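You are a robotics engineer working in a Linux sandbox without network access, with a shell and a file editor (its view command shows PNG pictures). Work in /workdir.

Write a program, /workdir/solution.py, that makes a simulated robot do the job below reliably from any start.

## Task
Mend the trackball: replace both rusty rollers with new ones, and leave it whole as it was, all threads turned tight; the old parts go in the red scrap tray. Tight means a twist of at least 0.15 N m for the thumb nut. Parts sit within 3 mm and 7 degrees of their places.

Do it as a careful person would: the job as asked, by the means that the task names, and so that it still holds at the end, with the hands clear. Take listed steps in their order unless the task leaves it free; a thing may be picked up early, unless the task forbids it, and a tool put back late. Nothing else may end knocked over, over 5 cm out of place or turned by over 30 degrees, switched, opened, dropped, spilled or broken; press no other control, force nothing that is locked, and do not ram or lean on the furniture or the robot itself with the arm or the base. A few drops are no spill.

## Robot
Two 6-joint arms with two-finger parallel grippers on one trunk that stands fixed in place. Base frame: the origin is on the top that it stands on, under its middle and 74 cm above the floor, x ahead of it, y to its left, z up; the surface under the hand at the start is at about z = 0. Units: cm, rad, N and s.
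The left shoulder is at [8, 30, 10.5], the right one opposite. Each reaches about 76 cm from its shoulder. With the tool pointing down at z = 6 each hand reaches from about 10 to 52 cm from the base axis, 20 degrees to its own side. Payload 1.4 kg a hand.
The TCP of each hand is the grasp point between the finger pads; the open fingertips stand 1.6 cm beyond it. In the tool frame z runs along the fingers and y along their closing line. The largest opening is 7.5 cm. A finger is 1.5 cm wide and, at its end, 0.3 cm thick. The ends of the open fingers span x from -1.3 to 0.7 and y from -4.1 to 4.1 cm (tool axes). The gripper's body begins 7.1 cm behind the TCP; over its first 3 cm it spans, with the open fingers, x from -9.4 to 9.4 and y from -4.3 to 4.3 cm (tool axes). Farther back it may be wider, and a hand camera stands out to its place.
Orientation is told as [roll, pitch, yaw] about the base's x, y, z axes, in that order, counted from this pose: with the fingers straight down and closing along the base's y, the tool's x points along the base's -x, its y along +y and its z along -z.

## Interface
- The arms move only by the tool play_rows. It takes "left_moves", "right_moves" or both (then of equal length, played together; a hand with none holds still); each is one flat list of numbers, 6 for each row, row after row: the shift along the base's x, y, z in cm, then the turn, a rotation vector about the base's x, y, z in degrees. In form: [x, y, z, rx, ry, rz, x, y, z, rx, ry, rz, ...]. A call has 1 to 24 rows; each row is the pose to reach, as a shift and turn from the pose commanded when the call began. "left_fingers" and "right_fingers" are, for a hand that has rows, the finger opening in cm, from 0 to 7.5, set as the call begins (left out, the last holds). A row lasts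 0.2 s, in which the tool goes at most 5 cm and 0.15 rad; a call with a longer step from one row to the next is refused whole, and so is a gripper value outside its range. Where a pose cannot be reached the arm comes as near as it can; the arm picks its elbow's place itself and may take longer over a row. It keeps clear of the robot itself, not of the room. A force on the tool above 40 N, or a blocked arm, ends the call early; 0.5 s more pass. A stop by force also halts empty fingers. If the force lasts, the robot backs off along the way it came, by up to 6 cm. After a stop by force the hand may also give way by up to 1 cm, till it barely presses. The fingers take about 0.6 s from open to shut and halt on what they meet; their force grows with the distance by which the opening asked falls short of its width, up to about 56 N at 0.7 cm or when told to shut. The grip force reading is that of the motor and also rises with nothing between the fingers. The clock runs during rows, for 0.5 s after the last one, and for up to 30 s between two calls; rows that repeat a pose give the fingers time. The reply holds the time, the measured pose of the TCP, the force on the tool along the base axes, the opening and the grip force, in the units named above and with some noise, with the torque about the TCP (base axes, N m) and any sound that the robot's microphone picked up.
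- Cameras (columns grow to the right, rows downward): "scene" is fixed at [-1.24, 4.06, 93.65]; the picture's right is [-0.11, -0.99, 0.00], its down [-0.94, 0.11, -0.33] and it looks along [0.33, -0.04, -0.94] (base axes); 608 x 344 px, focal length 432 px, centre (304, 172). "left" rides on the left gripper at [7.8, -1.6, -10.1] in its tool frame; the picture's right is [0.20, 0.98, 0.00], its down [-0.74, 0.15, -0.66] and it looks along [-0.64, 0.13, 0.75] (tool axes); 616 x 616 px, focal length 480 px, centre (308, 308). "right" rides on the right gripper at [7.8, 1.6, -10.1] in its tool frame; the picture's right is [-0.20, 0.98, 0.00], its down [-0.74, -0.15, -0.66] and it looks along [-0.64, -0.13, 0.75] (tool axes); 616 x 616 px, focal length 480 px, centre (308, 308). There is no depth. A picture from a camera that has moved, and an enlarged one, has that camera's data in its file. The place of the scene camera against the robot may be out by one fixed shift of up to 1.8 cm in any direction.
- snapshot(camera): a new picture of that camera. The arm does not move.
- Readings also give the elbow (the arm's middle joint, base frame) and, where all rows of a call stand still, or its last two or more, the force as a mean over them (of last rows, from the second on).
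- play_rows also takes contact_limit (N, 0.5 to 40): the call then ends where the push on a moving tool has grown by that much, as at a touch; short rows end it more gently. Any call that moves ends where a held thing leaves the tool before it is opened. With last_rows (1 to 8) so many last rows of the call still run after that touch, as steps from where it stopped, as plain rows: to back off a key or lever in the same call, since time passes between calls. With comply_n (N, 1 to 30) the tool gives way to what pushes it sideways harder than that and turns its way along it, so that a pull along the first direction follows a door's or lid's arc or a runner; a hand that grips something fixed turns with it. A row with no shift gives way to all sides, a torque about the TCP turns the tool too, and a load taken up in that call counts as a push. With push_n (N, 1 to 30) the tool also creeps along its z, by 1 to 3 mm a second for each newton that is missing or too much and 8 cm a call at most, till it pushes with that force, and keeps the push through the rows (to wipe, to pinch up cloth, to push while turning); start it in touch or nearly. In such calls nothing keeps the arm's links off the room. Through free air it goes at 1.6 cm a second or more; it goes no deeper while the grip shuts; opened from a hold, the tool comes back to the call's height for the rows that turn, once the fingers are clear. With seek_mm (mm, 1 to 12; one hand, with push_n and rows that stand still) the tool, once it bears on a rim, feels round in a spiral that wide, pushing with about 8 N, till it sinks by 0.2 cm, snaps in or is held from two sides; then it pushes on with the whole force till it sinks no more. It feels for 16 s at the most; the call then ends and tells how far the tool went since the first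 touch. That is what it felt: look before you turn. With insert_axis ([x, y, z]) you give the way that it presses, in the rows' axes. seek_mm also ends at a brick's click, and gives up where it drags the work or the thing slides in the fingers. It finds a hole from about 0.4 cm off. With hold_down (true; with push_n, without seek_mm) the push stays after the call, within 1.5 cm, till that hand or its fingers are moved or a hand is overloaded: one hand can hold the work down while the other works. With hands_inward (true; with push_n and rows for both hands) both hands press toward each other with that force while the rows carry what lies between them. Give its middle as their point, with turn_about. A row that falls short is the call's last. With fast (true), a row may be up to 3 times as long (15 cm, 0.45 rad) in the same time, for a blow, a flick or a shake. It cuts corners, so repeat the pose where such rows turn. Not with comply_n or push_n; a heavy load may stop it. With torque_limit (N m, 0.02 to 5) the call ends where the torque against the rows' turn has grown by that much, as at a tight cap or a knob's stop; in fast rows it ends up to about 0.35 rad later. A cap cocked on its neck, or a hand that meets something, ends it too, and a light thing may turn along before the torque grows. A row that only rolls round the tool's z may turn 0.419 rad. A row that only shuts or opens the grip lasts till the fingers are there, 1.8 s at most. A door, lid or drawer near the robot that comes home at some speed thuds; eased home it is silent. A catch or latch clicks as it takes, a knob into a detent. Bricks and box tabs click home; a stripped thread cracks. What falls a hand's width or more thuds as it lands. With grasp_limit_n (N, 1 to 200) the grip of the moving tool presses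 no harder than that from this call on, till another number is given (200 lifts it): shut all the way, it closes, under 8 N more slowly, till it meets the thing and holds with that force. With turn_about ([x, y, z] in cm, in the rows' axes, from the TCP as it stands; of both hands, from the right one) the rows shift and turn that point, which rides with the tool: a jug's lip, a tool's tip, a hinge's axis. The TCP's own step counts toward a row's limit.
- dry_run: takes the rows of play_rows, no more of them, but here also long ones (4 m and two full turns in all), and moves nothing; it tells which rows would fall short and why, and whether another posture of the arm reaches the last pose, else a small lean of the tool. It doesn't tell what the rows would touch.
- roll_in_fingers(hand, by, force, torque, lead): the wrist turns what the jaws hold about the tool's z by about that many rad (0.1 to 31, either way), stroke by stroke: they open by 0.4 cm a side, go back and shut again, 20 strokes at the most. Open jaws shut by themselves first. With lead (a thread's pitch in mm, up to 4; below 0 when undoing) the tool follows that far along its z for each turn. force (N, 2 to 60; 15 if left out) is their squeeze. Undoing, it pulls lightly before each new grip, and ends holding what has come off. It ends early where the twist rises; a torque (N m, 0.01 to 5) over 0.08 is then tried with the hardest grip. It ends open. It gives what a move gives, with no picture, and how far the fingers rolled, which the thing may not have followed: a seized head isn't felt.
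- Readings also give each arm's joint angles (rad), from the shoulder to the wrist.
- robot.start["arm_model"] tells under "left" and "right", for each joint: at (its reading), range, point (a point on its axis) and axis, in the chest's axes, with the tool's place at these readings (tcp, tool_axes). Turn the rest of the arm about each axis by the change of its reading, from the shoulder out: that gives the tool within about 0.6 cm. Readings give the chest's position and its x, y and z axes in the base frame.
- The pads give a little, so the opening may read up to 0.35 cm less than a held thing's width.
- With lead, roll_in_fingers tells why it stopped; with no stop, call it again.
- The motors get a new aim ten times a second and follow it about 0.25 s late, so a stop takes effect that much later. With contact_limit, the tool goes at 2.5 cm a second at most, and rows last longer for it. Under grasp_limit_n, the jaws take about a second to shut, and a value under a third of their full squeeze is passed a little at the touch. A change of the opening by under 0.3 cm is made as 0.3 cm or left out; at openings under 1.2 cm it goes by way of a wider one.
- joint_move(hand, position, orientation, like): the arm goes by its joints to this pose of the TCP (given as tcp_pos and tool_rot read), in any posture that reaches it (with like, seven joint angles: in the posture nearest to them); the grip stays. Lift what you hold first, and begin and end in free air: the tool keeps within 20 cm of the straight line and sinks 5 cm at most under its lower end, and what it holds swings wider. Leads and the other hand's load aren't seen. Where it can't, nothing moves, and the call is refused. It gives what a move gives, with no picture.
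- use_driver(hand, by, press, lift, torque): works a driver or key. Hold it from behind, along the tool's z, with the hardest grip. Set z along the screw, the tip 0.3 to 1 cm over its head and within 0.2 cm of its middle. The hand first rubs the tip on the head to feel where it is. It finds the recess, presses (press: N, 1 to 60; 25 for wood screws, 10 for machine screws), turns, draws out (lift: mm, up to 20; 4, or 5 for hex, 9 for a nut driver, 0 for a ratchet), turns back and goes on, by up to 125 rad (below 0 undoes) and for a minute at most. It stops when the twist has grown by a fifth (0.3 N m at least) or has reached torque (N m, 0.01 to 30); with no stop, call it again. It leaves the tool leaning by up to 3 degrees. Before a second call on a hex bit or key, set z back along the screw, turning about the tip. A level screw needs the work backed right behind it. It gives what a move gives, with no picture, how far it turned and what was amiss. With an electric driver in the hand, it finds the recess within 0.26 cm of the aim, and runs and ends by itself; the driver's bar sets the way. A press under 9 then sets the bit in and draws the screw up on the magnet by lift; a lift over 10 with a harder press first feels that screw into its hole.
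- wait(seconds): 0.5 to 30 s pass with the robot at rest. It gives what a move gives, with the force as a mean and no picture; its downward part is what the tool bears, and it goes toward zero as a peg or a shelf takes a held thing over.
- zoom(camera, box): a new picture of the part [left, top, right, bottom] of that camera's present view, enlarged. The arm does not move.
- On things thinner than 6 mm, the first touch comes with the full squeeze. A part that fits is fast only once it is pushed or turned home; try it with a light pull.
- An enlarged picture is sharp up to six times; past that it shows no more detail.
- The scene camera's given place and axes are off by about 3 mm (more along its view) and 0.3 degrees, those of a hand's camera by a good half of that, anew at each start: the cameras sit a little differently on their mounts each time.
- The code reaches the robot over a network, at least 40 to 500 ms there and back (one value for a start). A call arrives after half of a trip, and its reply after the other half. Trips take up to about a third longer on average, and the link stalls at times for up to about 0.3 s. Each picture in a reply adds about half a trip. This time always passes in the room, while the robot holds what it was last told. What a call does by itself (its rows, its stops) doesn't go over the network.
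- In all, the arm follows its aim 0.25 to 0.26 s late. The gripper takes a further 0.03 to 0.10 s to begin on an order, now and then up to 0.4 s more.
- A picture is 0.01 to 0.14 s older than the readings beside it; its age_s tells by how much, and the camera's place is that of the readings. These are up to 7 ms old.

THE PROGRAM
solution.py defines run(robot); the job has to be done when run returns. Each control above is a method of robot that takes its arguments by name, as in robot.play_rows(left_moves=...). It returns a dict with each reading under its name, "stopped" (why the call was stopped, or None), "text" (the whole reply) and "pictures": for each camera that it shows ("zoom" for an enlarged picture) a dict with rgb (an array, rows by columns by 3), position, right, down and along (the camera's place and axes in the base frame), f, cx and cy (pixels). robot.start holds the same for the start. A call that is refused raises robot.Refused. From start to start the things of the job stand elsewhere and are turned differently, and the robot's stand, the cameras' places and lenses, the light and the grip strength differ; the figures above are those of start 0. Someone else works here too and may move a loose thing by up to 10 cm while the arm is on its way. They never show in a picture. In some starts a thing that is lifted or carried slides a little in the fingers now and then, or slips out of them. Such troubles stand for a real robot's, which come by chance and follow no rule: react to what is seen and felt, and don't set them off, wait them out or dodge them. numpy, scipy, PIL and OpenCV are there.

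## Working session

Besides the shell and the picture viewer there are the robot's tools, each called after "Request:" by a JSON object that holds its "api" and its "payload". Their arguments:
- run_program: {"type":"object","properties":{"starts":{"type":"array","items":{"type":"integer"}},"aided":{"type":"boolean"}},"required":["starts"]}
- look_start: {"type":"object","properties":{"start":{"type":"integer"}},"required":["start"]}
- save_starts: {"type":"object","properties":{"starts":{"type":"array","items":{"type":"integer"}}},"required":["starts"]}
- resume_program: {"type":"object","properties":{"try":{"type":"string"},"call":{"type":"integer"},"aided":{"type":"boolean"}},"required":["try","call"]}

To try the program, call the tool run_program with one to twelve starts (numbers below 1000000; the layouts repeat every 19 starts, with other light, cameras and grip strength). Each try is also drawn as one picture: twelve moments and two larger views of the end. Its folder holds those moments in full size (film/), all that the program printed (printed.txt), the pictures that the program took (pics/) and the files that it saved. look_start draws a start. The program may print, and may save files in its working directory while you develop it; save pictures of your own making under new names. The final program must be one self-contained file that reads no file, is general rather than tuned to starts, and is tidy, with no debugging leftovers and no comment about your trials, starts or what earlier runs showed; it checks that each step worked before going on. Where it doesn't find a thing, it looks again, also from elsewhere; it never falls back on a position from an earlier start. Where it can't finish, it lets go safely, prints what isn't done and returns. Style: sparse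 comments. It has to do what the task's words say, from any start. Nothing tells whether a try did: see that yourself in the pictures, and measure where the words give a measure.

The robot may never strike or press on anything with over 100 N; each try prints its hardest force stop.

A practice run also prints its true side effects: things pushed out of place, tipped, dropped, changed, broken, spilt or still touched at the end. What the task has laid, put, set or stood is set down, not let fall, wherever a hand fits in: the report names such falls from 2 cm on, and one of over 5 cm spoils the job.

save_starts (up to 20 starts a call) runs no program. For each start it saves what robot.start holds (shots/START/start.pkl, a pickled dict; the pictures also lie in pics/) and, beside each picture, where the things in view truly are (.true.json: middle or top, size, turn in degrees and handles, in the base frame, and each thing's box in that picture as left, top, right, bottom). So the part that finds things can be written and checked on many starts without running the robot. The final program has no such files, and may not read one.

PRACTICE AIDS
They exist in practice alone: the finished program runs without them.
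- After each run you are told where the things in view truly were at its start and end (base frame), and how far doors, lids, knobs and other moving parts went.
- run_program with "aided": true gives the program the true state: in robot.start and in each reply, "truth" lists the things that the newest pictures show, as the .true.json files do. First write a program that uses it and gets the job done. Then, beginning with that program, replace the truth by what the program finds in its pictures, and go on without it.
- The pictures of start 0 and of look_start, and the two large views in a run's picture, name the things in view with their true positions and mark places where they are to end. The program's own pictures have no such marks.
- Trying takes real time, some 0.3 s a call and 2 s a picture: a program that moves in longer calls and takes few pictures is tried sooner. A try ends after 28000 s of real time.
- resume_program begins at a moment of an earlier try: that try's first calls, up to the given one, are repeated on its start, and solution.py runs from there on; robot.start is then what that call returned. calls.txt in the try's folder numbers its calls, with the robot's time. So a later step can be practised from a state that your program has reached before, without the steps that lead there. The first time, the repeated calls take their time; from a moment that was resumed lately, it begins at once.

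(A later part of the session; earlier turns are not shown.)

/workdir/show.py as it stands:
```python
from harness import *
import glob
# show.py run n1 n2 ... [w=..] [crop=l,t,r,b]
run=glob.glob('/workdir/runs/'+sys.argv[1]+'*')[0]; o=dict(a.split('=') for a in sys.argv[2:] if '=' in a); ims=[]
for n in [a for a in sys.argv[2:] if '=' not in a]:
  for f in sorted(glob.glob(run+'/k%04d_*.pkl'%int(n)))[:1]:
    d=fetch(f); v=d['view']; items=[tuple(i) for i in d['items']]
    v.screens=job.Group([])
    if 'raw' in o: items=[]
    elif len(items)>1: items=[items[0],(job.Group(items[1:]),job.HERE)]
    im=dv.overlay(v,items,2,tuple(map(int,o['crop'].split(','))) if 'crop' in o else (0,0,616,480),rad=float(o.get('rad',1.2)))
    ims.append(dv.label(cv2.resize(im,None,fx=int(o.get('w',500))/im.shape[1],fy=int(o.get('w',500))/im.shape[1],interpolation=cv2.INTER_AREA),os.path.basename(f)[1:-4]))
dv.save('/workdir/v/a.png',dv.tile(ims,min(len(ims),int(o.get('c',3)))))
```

```bash
cd /workdir; cut -c1-190 runs/012_start3/trace.txt | sed -n 1,100p
```

```text
#2 CHECKPOINT 00 t=5
#2 STEP 0 finding the trackball
#3 CHECKPOINT 01 t=5
#3 STEP 1 finding the tray and the new rollers
#9   spot scrap tray None 0.0s
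#9   spot new roller ('0.65/0.99', '(-11.21 -28.76 2.31 y122)') 1.5s
#9   spot new roller None 1.3s
#9   spot scrap tray ('0.75/1.00', '(8.46 -22.98 1.53 y90)') 1.2s
#9   spot new roller None 1.5s
#9   spot new roller ('0.70/1.00', '(-12.64 -1.67 2.43 y-102)') 1.7s
#9 CHECKPOINT 02 t=5
#9 STEP 2 taking the nuts off
#10   travel right (-2.30 -2.18 15.96 y46 l12) 14.8s
#11   peer ((0, 0), 0, 16) sight 0.68/810 [0.63 -0.25 -0.59 0.7 -0.6 0.6]
#12   travel right (-2.01 -2.24 13.92 y91 l8) 3.4s
#13   peer ((0, 0), 0.8, 14) sight 0.68/1063 [0.07 -0.04 -0.03 0.1 0.2 -0.0]
#14   travel right (-2.11 -2.23 13.80 y1 l8) 4.1s
#15   peer ((0, 0), -0.8, 14) sight 0.72/626 [-0.04 0.19 -0.04 -0.1 0.0 0.3]
#16   travel right (6.17 -4.23 10.75 y-49 l10) 3.7s
#17   gauge 0.000 -> -0.020 sight 0.68/231 [-0.06 0.16 0.13 0.4 -0.2 0.2]
#23    settle z8.03 [-0.55 -0.47 -1.24] -> [-0.34 -0.40 -1.01 -1.7 1.3 0.5] n5 F[4.8, 2.7, 17.1] T[-0.12, 0.11, 0.02] w3.67 g0
#24    wind 3.00 [-1.10 -0.68 1.10 -0.6 1.3 -0.5] F[-6.0, -4.5, 1.5] T[-0.06, -0.05, -0.05] w1.57 g0
#26   gauge 0.027 -> 0.007 sight 0.72/134 [0.15 0.22 0.15 0.4 -0.5 0.1]
#27    wind 2.99 [-0.75 -0.29 1.02 -0.0 0.9 -0.6] F[0.5, 0.9, 5.8] T[0.08, -0.11, -0.05] w1.55 g0
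#29    wind 2.99 [-0.86 -0.31 1.01 -0.1 1.0 -0.8] F[1.0, 1.3, 5.3] T[0.03, 0.01, -0.03] w2.00 g0
#31    wind 3.00 [-0.89 -0.24 1.00 -0.2 0.9 -0.3] F[6.1, 4.3, 9.0] T[0.04, 0.05, -0.01] w1.98 g0
#33   gauge 0.150 -> 0.028 sight 0.70/136 [0.09 0.14 0.12 0.3 -0.3 0.1]
#34    wind 3.00 [-0.70 -0.24 1.01 0.2 0.6 -0.5] F[-4.0, -3.6, 2.1] T[0.13, -0.06, -0.06] w1.55 g0
#36    wind 3.00 [-0.92 -0.24 1.03 -0.0 1.0 -0.2] F[7.1, 5.6, 6.6] T[0.02, -0.01, -0.03] w2.02 g0
#38    wind 3.00 [-0.90 -0.23 0.98 -0.0 1.1 -0.5] F[6.1, 5.6, 8.2] T[0.12, -0.08, -0.04] w1.98 g0
#40   gauge 0.171 -> 0.009 sight 0.70/136 [0.04 0.13 0.08 0.2 -0.2 0.1]
#41    wind 2.99 [-0.73 -0.25 1.08 0.0 0.8 -0.7] F[3.3, 3.5, 5.3] T[0.08, 0.01, -0.02] w1.55 g0
#43    wind 2.99 [-0.84 -0.30 1.06 0.1 1.0 -0.8] F[5.5, 5.3, 7.5] T[0.04, -0.09, -0.08] w2.02 g0
#45    wind 3.00 [-0.85 -0.33 0.98 -0.3 1.2 -0.5] F[-0.9, -1.1, 5.6] T[0.18, -0.08, -0.02] w1.98 g0
#47   gauge 0.152 -> 0.032 sight 0.71/142 [0.06 0.09 0.11 0.2 -0.3 0.1]
#48    wind 3.00 [-0.78 -0.18 1.09 0.1 0.6 -0.6] F[5.4, 5.1, 7.6] T[0.06, -0.01, -0.04] w1.55 g0
#50    wind 2.99 [-0.85 -0.24 1.01 -0.0 1.0 -0.8] F[-1.7, -1.1, 4.1] T[0.07, -0.05, -0.03] w2.00 g0
#52    wind 2.99 [-0.83 -0.30 0.96 -0.3 1.0 -0.8] F[2.3, 3.6, 7.0] T[0.1, -0.12, -0.04] w1.98 g0
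#54   gauge 0.175 -> 0.004 sight 0.71/145 [0.06 0.07 0.10 0.2 -0.2 0.0]
#55    wind 3.00 [-0.61 -0.27 1.07 0.3 0.5 -0.5] F[-2.9, -1.6, 3.2] T[0.08, -0.09, -0.06] w1.55 g0
#57    wind 2.99 [-0.86 -0.30 1.05 -0.1 1.2 -0.7] F[-1.0, 0.4, 4.8] T[0.15, -0.1, -0.04] w2.02 g0
#59    wind 2.99 [-0.88 -0.32 1.02 -0.1 0.9 -0.9] F[6.3, 5.1, 7.1] T[0.09, -0.01, -0.06] w1.98 g0
#61   gauge 0.147 -> 0.015 sight 0.70/137 [-0.03 0.12 0.03 0.1 -0.1 0.1]
#62    wind 2.99 [-0.72 -0.13 1.10 0.4 0.5 -0.8] F[6.0, 5.6, 8.1] T[0.04, -0.05, -0.04] w1.55 g0
#64    wind 2.99 [-0.84 -0.27 1.05 -0.1 1.1 -0.8] F[-1.7, -0.2, 4.7] T[0.09, -0.06, -0.08] w2.00 g0
#66    wind 3.00 [-0.91 -0.24 0.98 -0.0 1.0 -0.6] F[-3.0, -2.4, 4.1] T[0.15, -0.04, -0.05] w1.98 g0
#68   gauge 0.158 -> 0.014 sight 0.69/138 [0.00 0.07 0.04 0.1 -0.1 0.1]
#69    wind 3.00 [-0.70 -0.19 1.12 0.1 0.8 -0.5] F[3.8, 4.2, 7.2] T[0.06, -0.11, -0.06] w1.55 g0
#71    wind 3.00 [-0.77 -0.29 1.08 0.3 0.9 -0.6] F[5.9, 4.6, 8.4] T[0.08, -0.06, -0.06] w2.00 g0
#73    wind 3.01 [-0.77 -0.33 0.99 0.2 0.7 -0.1] F[-2.4, -2.2, 3.5] T[0.12, -0.05, -0.02] w1.98 g0
#75   gauge 0.157 -> 0.013 sight 0.70/137 [-0.00 0.10 0.06 0.1 -0.2 0.1]
#76    wind 2.99 [-0.65 -0.28 1.09 0.1 0.7 -0.8] F[3.8, 4.2, 6.7] T[0.03, -0.08, -0.04] w1.55 g0
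#78    wind 2.99 [-0.78 -0.32 1.10 -0.0 0.9 -0.8] F[7.0, 6.0, 6.6] T[0.04, 0.05, -0.04] w2.00 g0
#80    wind 3.00 [-0.80 -0.28 1.01 0.2 0.9 -0.7] F[-2.6, -1.6, 3.7] T[0.11, -0.11, -0.04] w1.98 g0
#82   gauge 0.156 -> 0.018 sight 0.70/139 [-0.00 0.08 0.04 0.1 -0.1 0.1]
#83    wind 2.99 [-0.62 -0.27 1.11 0.2 0.6 -0.9] F[5.6, 5.7, 7.0] T[0.07, -0.09, -0.06] w1.55 g0
#85    wind 2.99 [-0.86 -0.21 1.04 0.0 0.8 -0.7] F[-2.0, -0.8, 4.4] T[0.11, -0.09, -0.05] w2.00 g0
#87    wind 3.00 [-0.87 -0.21 0.99 -0.0 0.9 -0.3] F[-2.3, -1.4, 2.7] T[0.15, -0.08, -0.03] w1.98 g0
#89   gauge 0.161 -> 0.015 sight 0.71/141 [-0.01 0.10 0.06 0.1 -0.1 0.1]
#90    wind 2.99 [-0.70 -0.21 1.12 0.4 0.6 -0.9] F[4.6, 5.1, 7.5] T[0.08, -0.03, -0.05] w1.55 g0
#92    wind 2.99 [-0.83 -0.40 1.03 -0.2 1.1 -0.8] F[0.6, 0.9, 5.2] T[0.14, -0.06, -0.02] w2.00 g0
#93 RECOVER job.Mishap: a nut does not come off
#94    grip (4.87,) (6.87 -3.75 9.47 y-50 l11) F[5.2, 4.3, 3.8] T[0.0, -0.02, 0.03] w4.85 g0
#96   travel right (6.05 -4.24 10.53 y-42 l10) 2.3s
#97   gauge 0.110 -> -0.009 sight 0.68/139 [-0.06 -0.19 -0.00 -0.1 0.1 -0.2]
#102 !! play_rows stopped in row 1 (right hand): the force on the tool passed its limit at 40 N (the readings are from after the stop); the commanded pose is now the measured one stops so fa
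#103 !! play_rows None stops so far: 1, the hardest at 40 N
#103    settle z8.04 [-0.58 -0.37 -1.28] -> [0.04 0.08 0.04 0.1 -0.1 0.4] n5 F[-2.2, -3.0, 4.3] T[0.21, -0.09, -0.01] w3.67 g0
#104 !! play_rows None stops so far: 1, the hardest at 40 N
#104    wind 2.80 [-0.06 0.14 0.09 1.0 -0.4 -0.6] F[3.6, 0.5, 1.3] T[0.07, 0.23, -0.08] w2.30 g59
#105 !! play_rows None stops so far: 1, the hardest at 40 N
#106   gauge 0.036 -> 0.093 sight 0.59/285 [-0.09 -0.03 -0.13 -0.2 0.2 0.2]
#107 !! play_rows None stops so far: 1, the hardest at 40 N
#107    wind 2.76 [0.51 -1.02 0.03 -1.2 -1.4 -1.1] F[10.9, 5.2, 4.4] T[-0.14, 0.08, -0.07] w2.20 g23
#108 !! play_rows None stops so far: 1, the hardest at 40 N
#109 !! play_rows None stops so far: 1, the hardest at 40 N
#109    wind 2.76 [0.37 -0.74 -0.00 -1.3 -1.4 -0.9] F[6.5, 3.7, 3.9] T[0.01, -0.22, -0.02] w2.33 g34
#110 !! play_rows None stops so far: 1, the hardest at 40 N
#111 !! play_rows None stops so far: 1, the hardest at 40 N
#111    wind 2.76 [0.47 -0.99 -0.05 -1.3 -1.4 -1.0] F[9.1, 5.2, 5.6] T[-0.13, 0.17, -0.09] w2.20 g22
#112 !! play_rows None stops so far: 1, the hardest at 40 N
#113   gauge 0.224 -> 0.213 sight 0.59/285 [-0.11 0.02 -0.07 -0.1 0.2 0.1]
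#114 !! play_rows None stops so far: 1, the hardest at 40 N
#114    wind 2.77 [0.40 -0.82 -0.07 -1.5 -1.3 -0.9] F[10.4, 5.5, 3.6] T[-0.11, 0.05, -0.06] w2.30 g29
#115 !! play_rows None stops so far: 1, the hardest at 40 N
#116 !! play_rows None stops so far: 1, the hardest at 40 N
#116    wind 2.77 [0.35 -0.82 -0.13 -1.2 -1.0 -0.8] F[8.2, 3.0, 4.1] T[0.04, 0.05, -0.07] w2.23 g26
#117 !! play_rows None stops so far: 1, the hardest at 40 N
#118 !! play_rows None stops so far: 1, the hardest at 40 N
#118    wind 2.79 [0.10 -0.28 -0.20 -0.3 -0.8 -0.2] F[-0.6, -0.6, 0.5] T[-0.07, 0.1, -0.06] w2.33 g34
#119 !! play_rows None stops so far: 1, the hardest at 40 N
#120   gauge 0.346 -> 0.354 sight 0.59/229 [-0.05 0.00 -0.09 -0.1 0.1 0.1]
#121 !! play_rows None stops so far: 1, the hardest at 40 N
#121    wind 2.79 [0.11 -0.30 -0.24 -0.6 -0.8 -0.2] F[10.9, 7.5, 4.5] T[-0.22, 0.16, -0.08] w2.20 g23
#122 !! play_rows None stops so far: 1, the hardest at 40 N
#123 !! play_rows None stops so far: 1, the hardest at 40 N
#123    wind 2.78 [0.19 -0.49 -0.29 -1.1 -0.8 -0.7] F[4.0, 1.4, 2.4] T[0.11, -0.33, -0.03] w2.35 g40
#124 !! play_rows None stops so far: 1, the hardest at 40 N
#125 !! play_rows None stops so far: 1, the hardest at 40 N
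#125    wind 2.78 [0.11 -0.26 -0.28 -0.3 -0.7 -0.4] F[8.6, 6.6, 3.9] T[-0.11, -0.11, -0.04] w2.20 g22
```

```bash
cd /workdir; grep -v '!! play_rows None' runs/012_start3/trace.txt | cut -c1-170 | sed -n 78,125p; echo; tail -n +22 runs/012_start11/trace.txt | cut -c1-170 | head -30
```

```text
#121    wind 2.79 [0.11 -0.30 -0.24 -0.6 -0.8 -0.2] F[10.9, 7.5, 4.5] T[-0.22, 0.16, -0.08] w2.20 g23
#123    wind 2.78 [0.19 -0.49 -0.29 -1.1 -0.8 -0.7] F[4.0, 1.4, 2.4] T[0.11, -0.33, -0.03] w2.35 g40
#125    wind 2.78 [0.11 -0.26 -0.28 -0.3 -0.7 -0.4] F[8.6, 6.6, 3.9] T[-0.11, -0.11, -0.04] w2.20 g22
#127   gauge 0.486 -> None sight 0.60/262 [-0.06 0.01 -0.10 -0.1 0.1 0.1]
#127 RECOVER job.Mishap: a nut is not on its stud
#128    grip (4.9,) (3.98 -4.87 8.06 y-41 l8) F[0.4, 1.0, 0.8] T[-0.01, -0.05, 0.02] w4.90 g0
#130   travel right (2.45 -6.97 12.50 y38 l7) 3.6s
#131   peer (array([ 5., -5.]), 0) sight 0.63/504 [0.04 -0.05 -0.05 -0.3 0.0 -0.2]
#131   spot thumb nut ('0.58/0.86', '(8.33 13.28 1.74 y-0)') 0.6s
#131 CHECKPOINT 03 t=258
#131 STEP 3 taking the nuts off
#132   travel right (-10.86 -36.14 14.94 y1 l1) 4.7s
#133   travel left (-2.31 2.02 16.32 y-43 l8) 3.6s
#134   peer ((0, 0), 0, 16) sight 0.65/687 [0.88 -0.16 -0.70 1.8 -0.9 -1.6]
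#135   travel left (-2.13 2.19 13.99 y4 l4) 3.6s
#136   peer ((0, 0), 0.8, 14) sight 0.67/498 [0.01 -0.09 -0.03 0.0 -0.1 -0.2]
#137   travel left (-2.13 2.21 13.96 y-88 l4) 4.0s
#138   peer ((0, 0), -0.8, 14) sight 0.61/763 [0.04 0.08 -0.10 0.1 0.1 0.4]
#139   travel left (-4.93 5.04 10.65 y-151 l0) 3.9s
#140   gauge 0.000 -> -0.004 sight 0.61/424 [0.07 -0.04 -0.09 0.4 0.4 0.3]
#141    settle z8.05 [0.00 -0.07 -0.23] -> [0.00 -0.07 -0.23 -0.1 -0.0 0.2] n0 F[0.8, -0.9, 2.4] T[0.07, 0.02, 0.03] w3.70 g0
#142    wind 3.79 [-0.06 -0.09 0.23 -0.2 -0.0 -0.7] F[4.1, -2.2, 3.0] T[0.17, -0.11, -0.08] w2.17 g56
#144   gauge 0.056 -> -0.023 sight 0.54/318 [0.01 0.04 -0.20 0.2 0.3 0.1]
#145    wind 3.77 [-0.03 -0.12 -0.02 -0.0 -0.0 -0.8] F[4.5, -4.2, 0.5] T[0.05, -0.12, -0.12] w2.25 g59
#147    wind 3.78 [-0.14 -0.20 -0.14 -0.2 0.6 -0.7] F[1.6, -1.7, 0.1] T[-0.27, -0.49, -0.08] w2.30 g60
#149    wind 3.78 [-0.13 -0.22 -0.02 -0.5 0.2 -0.7] F[5.4, -3.1, 1.1] T[0.08, 0.05, -0.07] w2.33 g34
#151   gauge 0.158 -> 0.256 sight 0.53/333 [-0.01 0.01 -0.00 0.1 0.1 0.0]
#152    wind 3.78 [-0.07 -0.10 -0.08 -0.1 0.2 -0.5] F[4.3, -2.8, 1.1] T[-0.01, -0.13, -0.11] w2.20 g30
#154    wind 3.77 [-0.11 -0.17 -0.08 -0.4 0.3 -0.7] F[3.8, -2.8, 0.8] T[0.08, -0.22, -0.04] w2.20 g21
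#156    wind 3.78 [-0.05 -0.14 0.01 -0.3 0.2 -0.3] F[4.9, -2.5, 2.1] T[0.14, 0.04, -0.08] w2.27 g28
#158   gauge 0.437 -> 0.441 sight 0.54/335 [0.02 0.02 0.00 0.1 0.0 0.1]
#159    wind 3.77 [-0.05 -0.21 -0.12 -0.4 0.4 -0.8] F[6.4, -4.6, 0.0] T[0.11, -0.11, -0.1] w2.33 g35
#161   gauge 0.501 -> 0.510 sight 0.57/357 [-0.04 -0.00 -0.00 0.1 0.0 -0.1]
#162    wind 3.78 [-0.06 -0.07 -0.09 -0.3 0.3 -0.6] F[6.6, -3.5, 1.1] T[0.1, -0.04, -0.1] w2.33 g35
#164   gauge 0.570 -> 0.565 sight 0.55/345 [-0.03 0.01 -0.02 0.1 0.1 0.0]
#165 !! play_rows stopped in row 12 (left hand): the held thing left the tool; the commanded pose is now the measured one stops so far: 1, the hardest at 40 N | stopped i
#165    wind 3.79 [0.44 1.20 -0.05 2.5 -0.8 0.1] F[2.2, 1.5, 1.2] T[0.08, -0.1, 0.0] w2.05 g1
#167    grip (0, 30) (-4.54 6.76 9.29 y67 l4) F[1.9, 1.0, -1.4] T[0.12, -0.02, -0.02] w0.00 g10
#170   load thumb nut None [0.00 0.00 0.00 0.0 0.0 0.0] (-4.54 6.62 10.12 y66) w0.00 sight 0.61/443 [0.05 -0.06 -0.06 0.1 -0.1 0.1]
#170 RECOVER job.Mishap: a thumb nut is not properly in the hand
#171   load thumb nut None [0.00 0.00 0.00 0.0 0.0 0.0] (-4.53 6.60 10.13 y66) w0.00 sight 0.61/446 [-0.00 -0.01 0.00 0.0 -0.0 -0.0]
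#172    grip (1.2,) (-4.51 6.52 11.85 y66 l4) F[0.2, 0.6, -1.2] T[0.0, -0.03, 0.02] w1.20 g0
#174   travel left (-6.98 8.44 13.03 y-40 l4) 4.2s
#175   peer (array([-4.53,  6.6 ]), 0) sight 0.57/541 [-0.02 -0.04 0.04 -0.1 -0.1 0.1]
#175   spot thumb nut ('0.56/0.67', '(-4.88 4.77 6.53 y-0)') 0.8s
#176   travel left (-4.99 4.78 12.70 y-45 l0) 3.1s
#177   locate thumb nut 0.63/1.00 [-0.07 0.07 0.01 0.1 -0.4 0.0] (-5.00 5.00 6.54 y0) seated sight 0.56/677 [0.13 -0.04 0.08 -0.1 -0.3 0.1]
#179    settle z10.29 [0.11 -0.01 0.08] -> [-0.02 0.05 0.14 0.2 -0.2 -0.2] n1 F[0.6, 0.0, 0.1] T[-0.01, 0.07, -0.01] w3.70 g0

#14   travel right (-2.19 -2.10 13.92 y-4 l4) 4.2s
#15   peer ((0, 0), -0.8, 14) sight 0.69/550 [-0.04 0.18 -0.03 -0.1 -0.1 0.3]
#16   travel right (-17.22 -26.02 12.98 y4 l4) 4.0s
#17   peer (array([-14., -26.]), 0) sight 0.64/351 [0.34 -0.26 0.52 0.1 -0.3 0.1]
#17   spot scrap tray ('0.60/0.69', '(8.35 -23.02 1.50 y90)') 1.2s
#17 CHECKPOINT 02 t=34
#17 STEP 2 taking the nuts off
#18   travel right (5.05 -5.08 10.76 y-77 l3) 7.0s
#19   gauge 0.000 -> 0.004 sight 0.62/364 [0.11 0.00 0.13 0.1 -0.3 -0.1]
#20    settle z8.05 [0.04 -0.05 0.04] -> [0.04 -0.05 0.04 0.0 -0.3 -0.1] n0 F[6.7, 3.8, 5.0] T[-0.07, 0.07, -0.02] w3.70 g0
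#21    wind 3.79 [0.08 -0.03 -0.03 0.2 0.1 -0.5] F[-0.1, -0.4, 0.8] T[0.31, -0.14, -0.06] w2.16 g52
#23   gauge 0.065 -> 0.058 sight 0.62/304 [-0.10 0.17 -0.00 -0.0 -0.1 0.3]
#24    wind 3.78 [0.65 -0.49 -0.07 -0.6 -0.7 -0.6] F[7.5, 5.8, 3.4] T[-0.03, 0.22, -0.08] w2.21 g26
#26    wind 3.78 [0.44 -0.20 -0.11 -0.4 -0.8 -0.7] F[7.5, 5.0, 2.2] T[-0.06, 0.18, -0.07] w2.27 g32
#28    wind 3.78 [0.42 -0.27 -0.20 -0.6 -0.5 -0.8] F[1.8, 1.9, 0.9] T[0.34, -0.23, -0.06] w2.32 g38
#30   gauge 0.239 -> 0.213 sight 0.62/285 [0.03 -0.02 0.02 -0.0 -0.1 0.0]
#31    wind 3.78 [0.35 -0.19 -0.22 -0.3 -0.3 -0.8] F[4.2, 2.4, 1.8] T[0.1, -0.08, -0.05] w2.33 g38
#33    wind 3.78 [0.42 -0.25 -0.24 -0.7 -0.2 -0.9] F[6.3, 4.7, 2.0] T[0.15, -0.21, -0.07] w2.30 g32
#35    wind 3.78 [0.40 -0.25 -0.26 -0.5 -0.3 -0.4] F[7.3, 5.2, 1.5] T[0.03, -0.03, -0.1] w2.21 g22
#37   gauge 0.393 -> 0.388 sight 0.62/284 [0.04 -0.02 0.03 -0.1 -0.2 0.1]
#38    wind 3.79 [0.27 -0.11 -0.30 -0.1 0.0 -0.4] F[8.1, 5.0, 1.2] T[-0.12, 0.16, -0.06] w2.23 g30
#40    wind 3.79 [0.26 -0.14 -0.20 -0.1 -0.4 -0.3] F[9.0, 6.6, 2.5] T[-0.19, 0.17, -0.07] w2.29 g32
#42   gauge 0.509 -> 0.517 sight 0.64/286 [0.04 -0.02 0.02 -0.1 -0.1 0.0]
#43    wind 3.79 [0.18 -0.14 -0.27 -0.0 -0.0 -0.3] F[2.2, 2.5, 0.9] T[-0.02, 0.05, -0.06] w2.21 g24
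#45   gauge 0.577 -> 0.535 sight 0.63/293 [-0.07 0.08 -0.01 -0.1 0.0 0.2]
#46    wind 3.78 [0.34 -0.15 -0.16 0.1 -0.2 -0.5] F[6.3, 5.0, 1.7] T[-0.03, -0.02, -0.03] w2.21 g25
#48    grip (0, 30) (5.27 -5.20 9.11 y141 l3) F[-1.9, -0.7, -2.2] T[0.0, -0.04, 0.01] w2.20 g29
#51   load thumb nut 0.56/0.51 [-0.41 0.00 -0.38 0.6 1.6 -0.0] (4.78 -4.96 10.33 y141) w2.20 sight 0.64/700 [0.01 -0.01 -0.01 -0.0 0.1 -0.0]
#51 RECOVER job.Mishap: a thumb nut can't be put down as it is held
#52   load thumb nut 0.54/0.51 [0.00 -0.00 -0.00 -0.0 0.0 0.0] (4.80 -4.96 10.33 y141) w2.20 sight 0.64/698 [0.00 -0.00 0.00 0.0 0.0 0.0]
```

```bash
cd /workdir; grep -v -E 'wind|CHECKP|spot' runs/012_start7/trace.txt | cut -c1-175 | sed -n '9,125p'
```

```text
#15   peer ((0, 0), -0.8, 14) sight 0.67/808 [0.03 0.10 -0.01 0.4 -0.1 0.2]
#16   travel left (4.99 -5.14 10.57 y-150 l0) 4.8s
#17   gauge 0.000 -> 0.001 sight 0.68/386 [0.04 0.09 0.07 0.1 -0.3 0.2]
#18    settle z8.05 [0.07 0.06 -0.01] -> [0.07 0.06 -0.01 0.1 -0.1 -0.0] n0 F[2.3, -0.7, 1.3] T[0.07, 0.04, -0.03] w3.69 g0
#21   gauge 0.062 -> 0.067 sight 0.67/250 [-0.06 0.03 -0.02 0.2 -0.0 -0.1]
#28   gauge 0.247 -> 0.247 sight 0.67/241 [-0.03 -0.00 -0.01 0.1 0.0 -0.1]
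#35   gauge 0.427 -> 0.435 sight 0.68/253 [-0.04 -0.01 0.01 0.0 0.0 -0.0]
#38   gauge 0.495 -> 0.492 sight 0.70/268 [-0.04 -0.01 0.01 0.0 -0.0 -0.0]
#41   gauge 0.552 -> 0.555 sight 0.70/279 [-0.02 0.00 -0.01 0.0 0.0 -0.0]
#44   gauge 0.615 -> 0.558 sight 0.70/282 [0.00 0.06 0.02 0.0 -0.0 0.1]
#47    grip (0, 30) (4.84 -5.11 9.19 y67 l1) F[0.8, 0.0, -0.1] T[-0.03, -0.01, -0.01] w2.28 g31
#50   load thumb nut 0.54/0.57 [-0.23 -0.03 0.00 0.9 -2.0 0.0] (4.90 -4.93 10.16 y67) w2.28 sight 0.72/619 [-0.02 0.01 0.34 -0.4 -0.2 0.0]
#52   travel left (-4.29 -11.83 5.46 y-60 l2) 9.5s
#53   load thumb nut 0.67/0.59 [0.14 0.07 0.32 0.4 -4.6 -0.1] (-4.06 -11.49 3.11 y-60) w2.19 sight 0.70/210 [0.16 0.22 -0.28 0.5 0.0 0.3]
#55    grip (3.7,) (-4.15 -12.32 3.43 y-60 l6) F[-3.0, 5.2, -2.6] T[-0.05, 0.05, -0.02] w3.69 g0
#57   locate thumb nut 0.62/1.00 [-0.20 0.23 0.01 0.0 1.3 0.0] (-4.18 -11.77 1.41 y0)  sight 0.68/375 [0.12 0.04 -0.20 0.2 -0.0 0.1]
#57 STEP 3 taking the nuts off
#59   travel left (-5.13 4.89 10.68 y-148 l0) 8.9s
#60   gauge 0.000 -> 0.028 sight 0.65/469 [-0.07 0.00 -0.04 0.1 0.2 -0.0]
#66    settle z8.08 [0.12 -0.09 0.06] -> [0.07 0.03 0.04 0.4 -0.1 0.0] n5 F[1.5, -2.1, 1.3] T[-0.01, -0.08, -0.01] w3.69 g0
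#69   gauge 0.089 -> 0.078 sight 0.60/307 [0.08 0.12 -0.06 0.2 0.0 0.3]
#76   gauge 0.259 -> 0.250 sight 0.60/317 [0.06 0.06 -0.05 0.2 0.1 0.2]
#83   gauge 0.431 -> 0.428 sight 0.63/327 [0.03 0.03 -0.05 0.1 0.1 0.1]
#86   gauge 0.488 -> 0.483 sight 0.61/318 [0.02 0.03 -0.05 0.1 0.1 0.1]
#89   gauge 0.543 -> 0.549 sight 0.63/333 [0.04 0.02 -0.06 0.1 0.1 0.1]
#92   gauge 0.609 -> None sight 0.61/346 [0.05 0.01 -0.03 0.1 0.1 0.0]
#92 RECOVER job.Mishap: a nut is not on its stud
#93    grip (4.89,) (-5.25 5.15 8.61 y-148 l0) F[2.3, -2.6, 0.9] T[0.01, -0.03, 0.02] w4.89 g0
#95   travel left (-7.27 6.80 13.01 y-39 l4) 4.6s
#96   peer (array([-5.,  5.]), 0) sight 0.69/706 [-0.05 -0.19 0.05 -0.1 0.0 -0.3]
#96 STEP 4 taking the cover off
#97   travel left (0.19 4.80 12.38 y-0 l0) 5.6s
#98   locate cover 0.70/0.64 [-0.04 0.12 -0.17 0.3 0.3 -0.6] (0.00 0.00 0.00 y0) seated sight 0.67/189 [0.06 -0.13 0.01 0.1 -0.1 -0.4]
#103    settle z9.98 [0.12 -0.17 0.19] -> [-0.02 -0.04 -0.05 -0.1 -0.1 -0.2] n4 F[-3.7, 2.5, -1.5] T[0.05, -0.05, 0.04] w2.40 g0
#104   locate cover 0.76/0.51 [-0.05 0.05 -0.12 0.2 0.0 -0.7] (0.00 0.00 0.00 y0) seated sight 0.68/143 [0.02 0.10 0.06 0.1 -0.2 0.1]
#105    settle z8.48 [0.05 -0.01 -0.01] -> [0.05 -0.01 -0.01 -0.0 -0.1 0.0] n0 F[0.7, -0.4, 1.3] T[0.04, 0.06, 0.01] w2.40 g0
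#106   locate cover 0.76/0.45 [-0.03 0.01 -0.12 0.1 -0.2 -0.7] (0.00 0.00 0.00 y0) seated sight 0.68/126 [0.05 0.08 0.03 0.1 -0.1 0.2]
#110    settle z7.98 [-0.09 0.01 0.03] -> [0.01 -0.02 -0.02 -0.1 -0.2 -0.1] n3 F[3.7, -2.0, 0.3] T[0.01, 0.07, -0.05] w2.40 g0
#111    grip (0, 200) (0.16 4.70 7.99 y0 l0) F[0.2, 1.4, 0.1] T[-0.04, 0.04, -0.02] w0.93 g53
#114   load cover 0.72/0.33 [0.07 0.01 0.11 -0.0 -0.2 0.4] (-0.14 0.10 4.66 y-1) w0.93 sight 0.83/113 [0.01 -0.01 0.01 0.0 -0.0 -0.1]
#115   travel left (-5.72 22.91 10.27 y0 l1) 5.3s
#116   load cover 0.73/0.32 [-0.02 -0.00 0.01 -0.1 -0.0 0.0] (-5.65 18.09 2.22 y-0) w0.93 sight 0.71/383 [0.23 -0.18 0.10 -0.5 -0.7 0.1]
#118    grip (2.4,) (-5.93 22.93 5.39 y1 l1) F[0.0, -0.3, 1.9] T[0.07, 0.06, -0.01] w2.43 g0
#120   locate cover 0.70/0.57 [0.04 0.23 -0.05 0.2 0.0 0.3] (-5.96 18.23 -2.64 y0)  sight 0.72/365 [0.21 -0.09 0.07 -0.3 -0.5 0.1]
#120 STEP 5 taking the ball out
#121   travel left (-0.24 0.14 10.19 y-45 l0) 5.2s
#122   locate ball 0.91/1.00 [-0.01 0.04 -0.01 0.0 0.0 0.0] (0.00 0.00 4.92 y0) seated sight 0.69/888 [0.02 0.16 0.10 -0.1 -0.1 0.8]
#123    settle z7.88 [0.02 -0.04 0.03] -> [0.02 -0.04 0.03 0.2 0.1 0.3] n0 F[0.0, -0.2, 2.1] T[0.01, 0.09, 0.07] w6.99 g0
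#124   locate ball 0.90/1.00 [-0.02 0.04 -0.02 0.0 0.0 0.0] (0.00 0.00 4.92 y0) seated sight 0.68/848 [0.00 0.07 0.06 0.0 0.0 0.3]
#125    settle z6.38 [0.03 0.01 -0.06] -> [0.03 0.01 -0.06 0.2 0.1 0.2] n0 F[0.4, 0.1, 1.8] T[0.03, 0.04, -0.01] w6.99 g0
#126   locate ball 0.88/1.00 [-0.02 0.03 -0.02 0.0 0.0 0.0] (0.00 0.00 4.92 y0) seated sight 0.67/786 [0.04 0.07 0.03 0.1 -0.0 0.1]
#132    settle z5.88 [0.04 -0.05 -0.11] -> [-0.09 -0.04 -0.13 0.4 -0.0 -0.0] n5 F[-1.6, -0.1, -0.7] T[0.02, -0.01, 0.03] w6.99 g0
#133    grip (0, 30) (0.03 0.03 6.02 y-45 l0) F[0.8, 0.1, -0.2] T[0.01, 0.04, -0.06] w5.61 g32
#136   load ball 0.82/0.74 [-0.05 0.02 0.00 0.0 0.0 0.0] (0.09 -0.07 8.03 y-45) w5.61 sight 0.68/713 [0.02 -0.06 -0.07 0.0 0.0 0.2]
#137   travel left (8.96 14.31 9.09 y-15 l1) 4.5s
#138   load ball 0.81/0.74 [-0.01 0.01 0.04 0.0 0.0 0.0] (9.15 14.06 8.21 y-15) w5.61 sight 0.75/115 [0.05 -0.24 0.29 -0.3 -0.5 -0.3]
#142    settle z6.70 [-0.03 0.00 0.26] -> [0.03 -0.02 0.01 -0.3 -0.3 -0.1] n3 F[-3.5, 1.0, -3.0] T[0.01, 0.02, 0.02] w5.61 g32
#143   load ball 0.85/0.74 [0.01 -0.00 -0.03 -0.0 -0.0 -0.0] (9.09 14.07 5.58 y-15) w5.61 sight 0.61/55 [0.09 0.01 0.00 0.1 -0.2 -0.0]
#145    grip (7.0,) (9.03 14.00 5.86 y-15 l0) F[2.4, -1.1, 0.6] T[0.04, -0.01, -0.01] w7.02 g0
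#147   locate ball 0.84/1.00 [-0.01 -0.01 0.14 0.0 0.0 0.0] (9.00 14.00 4.66 y0) seated sight 0.76/61 [0.04 -0.05 0.16 -0.1 -0.3 -0.0]
#147 STEP 6 scrapping the rusty rollers
#148   travel left (-6.69 25.54 15.14 y-2 l3) 5.5s
#149   travel right (-2.01 -2.47 16.07 y56 l14) 4.4s
#150   peer ((0, 0), 0, 16) sight 0.59/1412 [1.33 1.47 -0.00 0.1 -2.0 -0.2]
#151   travel right (-1.71 -2.54 14.05 y101 l8) 4.4s
#152   peer ((0, 0), 0.8, 14) sight 0.60/1769 [0.14 -0.07 -0.02 0.0 -0.3 -0.2]
#153   travel right (-1.75 -2.39 13.52 y10 l7) 5.0s
#154   peer ((0, 0), -0.8, 14) sight 0.64/1320 [-0.08 0.11 0.07 0.1 -0.1 0.3]
#155   travel right (3.30 -0.60 8.85 y90 l10) 5.4s
#156   locate rusty roller 0.70/1.00 [-0.08 0.07 -0.04 0.0 -0.0 -0.1] (3.35 0.00 3.60 y90) seated sight 0.61/930 [0.15 -0.05 0.05 -0.1 -0.2 -0.3]
#157    settle z6.42 [0.00 0.07 0.12] -> [0.00 0.07 0.12 0.3 -0.1 -0.0] n0 F[4.4, 6.4, 2.0] T[-0.01, 0.04, -0.05] w2.82 g0
#158   locate rusty roller 0.70/1.00 [-0.09 0.06 -0.02 0.0 -0.0 -0.1] (3.35 0.00 3.60 y90) seated sight 0.63/716 [0.07 0.02 -0.03 -0.0 -0.1 -0.1]
#161    settle z4.92 [0.13 0.05 0.11] -> [-0.06 -0.01 0.12 0.1 0.3 0.1] n2 F[0.3, 0.9, 0.8] T[-0.01, -0.02, 0.03] w2.82 g0
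#162   locate rusty roller 0.69/1.00 [-0.09 0.05 -0.01 -0.1 0.0 -0.2] (3.35 0.00 3.60 y90) seated sight 0.61/643 [-0.00 -0.03 0.01 -0.1 -0.0 -0.0]
#168    settle z4.42 [0.01 0.07 0.34] -> [0.04 0.02 0.12 0.2 0.0 -0.1] n5 F[3.2, 4.3, 1.9] T[0.01, 0.06, -0.02] w2.82 g0
#169    grip (0, 30) (3.24 -0.52 3.97 y90 l10) F[0.7, 0.6, -0.5] T[0.03, 0.04, 0.08] w1.47 g32
#172   load rusty roller 0.66/0.51 [0.13 0.07 0.47 0.0 6.2 0.3] (3.25 -0.11 5.46 y90) w1.29 sight 0.62/719 [0.02 0.02 0.04 0.1 -0.1 0.0]
#174   travel right (5.69 -24.20 8.98 y24 l4) 8.6s
#175   peer (array([  8.41, -22.94]), 0, 9) sight NONE [0.00 0.00 0.00 0.0 0.0 0.0]
#176   locate scrap tray 0.64/0.70 [0.49 -0.31 -0.39 -1.2 0.6 0.0] (8.85 -23.19 1.41 y91)  sight NONE [0.00 0.00 0.00 0.0 0.0 0.0]
#177   travel right (9.16 -26.21 5.72 y1 l9) 4.9s
#178   load rusty roller 0.77/0.51 [-0.01 0.00 0.01 -0.0 0.0 -0.1] (9.64 -26.27 4.84 y1) w1.29 sight NONE [0.00 0.00 0.00 0.0 0.0 0.0]
#180    grip (2.8,) (9.09 -26.09 3.53 y1 l9) F[-0.1, -0.5, 0.3] T[0.02, 0.0, 0.01] w2.79 g0
#182   locate rusty roller None None (9.59 -26.18 2.71 y1)  sight NONE [0.00 0.00 0.00 0.0 0.0 0.0]
#182 RECOVER job.Mishap: a rusty roller is not where it was
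#183    grip (3.99,) (9.12 -26.13 6.05 y1 l9) F[0.4, 0.8, -1.8] T[-0.02, -0.01, 0.0] w3.99 g0
#185   travel right (6.78 -27.14 13.06 y18 l4) 2.4s
#186   peer (array([  9.59, -26.18]), 0) sight NONE [0.00 0.00 0.00 0.0 0.0 0.0]
#187   travel right (6.79 -27.18 12.99 y93 l4) 5.4s
#188   peer (array([  9.59, -26.18]), 1.3) sight 0.66/456 [-0.41 -0.07 0.15 0.4 0.1 -0.7]
#189   travel right (6.99 -26.94 12.85 y-56 l4) 8.0s
#190   peer (array([  9.59, -26.18]), -1.3) sight NONE [0.00 0.00 0.00 0.0 0.0 0.0]
#191   travel right (-6.32 -40.88 15.23 y-1 l3) 5.2s
#198   travel right (-16.28 -28.09 13.00 y44 l4) 15.5s
#199   peer (array([-14., -26.]), 0) sight 0.67/494 [-0.14 0.09 -0.00 0.4 -0.3 -0.3]
#200   travel right (-17.12 -13.02 12.66 y70 l3) 4.8s
#201   peer (array([-16., -10.]), 0) sight 0.67/669 [0.02 0.05 -0.04 0.0 0.0 -0.3]
#201 RECOVER job.Mishap: no hand can get at a rusty roller
#202    grip (5.19,) (-17.07 -12.94 12.63 y70 l4) F[-0.8, -3.7, -1.6] T[-0.02, 0.04, -0.04] w5.19 g0
#203 RECOVER job.Mishap: no hand can get at a rusty roller
#204    grip (6.390000000000001,) (-17.03 -12.97 12.61 y70 l4) F[0.6, 0.7, -0.5] T[-0.03, 0.04, 0.04] w6.39 g0
#205 RECOVER job.Mishap: no hand can get at a rusty roller
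#206    grip (7.59,) (-17.02 -12.97 12.60 y70 l4) F[0.5, 1.0, 0.3] T[-0.01, -0.03, 0.01] w7.50 g0
#207 RECOVER job.Mishap: no hand can get at a rusty roller
#208 RECOVER job.Mishap: no hand can get at a rusty roller
#209 RECOVER job.Mishap: no hand can get at a rusty roller
#210 Traceback (most recent call last):
  File "/workdir/harness.py", line 132, in drive
    say('STEP',k,name); j.attempt(step,*things)
                        ~~~~~~~~~^^^^^^^^^^^^^^
  File "/workdir/job.py", line 1483, in attempt
    return step(*things)
  File "/workdir/job.py", line 1323, in scrap
    ~~~~~~~~~^^^^^^^^^^^^^^^^^^^^^^^^^^^^^^^^^
  File "/workdir/job.py", line 1245, in take
    raise Mishap(f"no hand can get at a {part.name}")
job.Mishap: no hand can get at a rusty roller
```

```bash
cd /workdir; grep -E '^#(8[6-9]|9[0-6]) ' runs/012_start7/trace.txt | cut -c1-200; python show.py 012_start7 50 53 89 92 96 182 w=500; cp v/a.png v/b.png;  python show.py 012_start3 120 127 131 144 151 170 w=500
```

```text
#86   gauge 0.488 -> 0.483 sight 0.61/318 [0.02 0.03 -0.05 0.1 0.1 0.1]
#87    wind 3.79 [-0.10 0.14 -0.14 0.5 0.2 -0.1] F[4.9, -4.3, 0.2] T[0.14, 0.12, -0.05] w2.34 g21
#89   gauge 0.543 -> 0.549 sight 0.63/333 [0.04 0.02 -0.06 0.1 0.1 0.1]
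#90    wind 3.79 [0.02 0.09 0.05 0.2 -0.2 -0.4] F[2.6, -2.9, 0.7] T[-0.06, -0.05, -0.02] w2.28 g16
#92   gauge 0.609 -> None sight 0.61/346 [0.05 0.01 -0.03 0.1 0.1 0.0]
#92 RECOVER job.Mishap: a nut is not on its stud
#93    grip (4.89,) (-5.25 5.15 8.61 y-148 l0) F[2.3, -2.6, 0.9] T[0.01, -0.03, 0.02] w4.89 g0
#95   travel left (-7.27 6.80 13.01 y-39 l4) 4.6s
#96   peer (array([-5.,  5.]), 0) sight 0.69/706 [-0.05 -0.19 0.05 -0.1 0.0 -0.3]
#96   spot thumb nut ('0.75/1.00', '(3.94 11.84 1.54 y-0)') 0.9s
#96 CHECKPOINT 04 t=240
#96 STEP 4 taking the cover off
```

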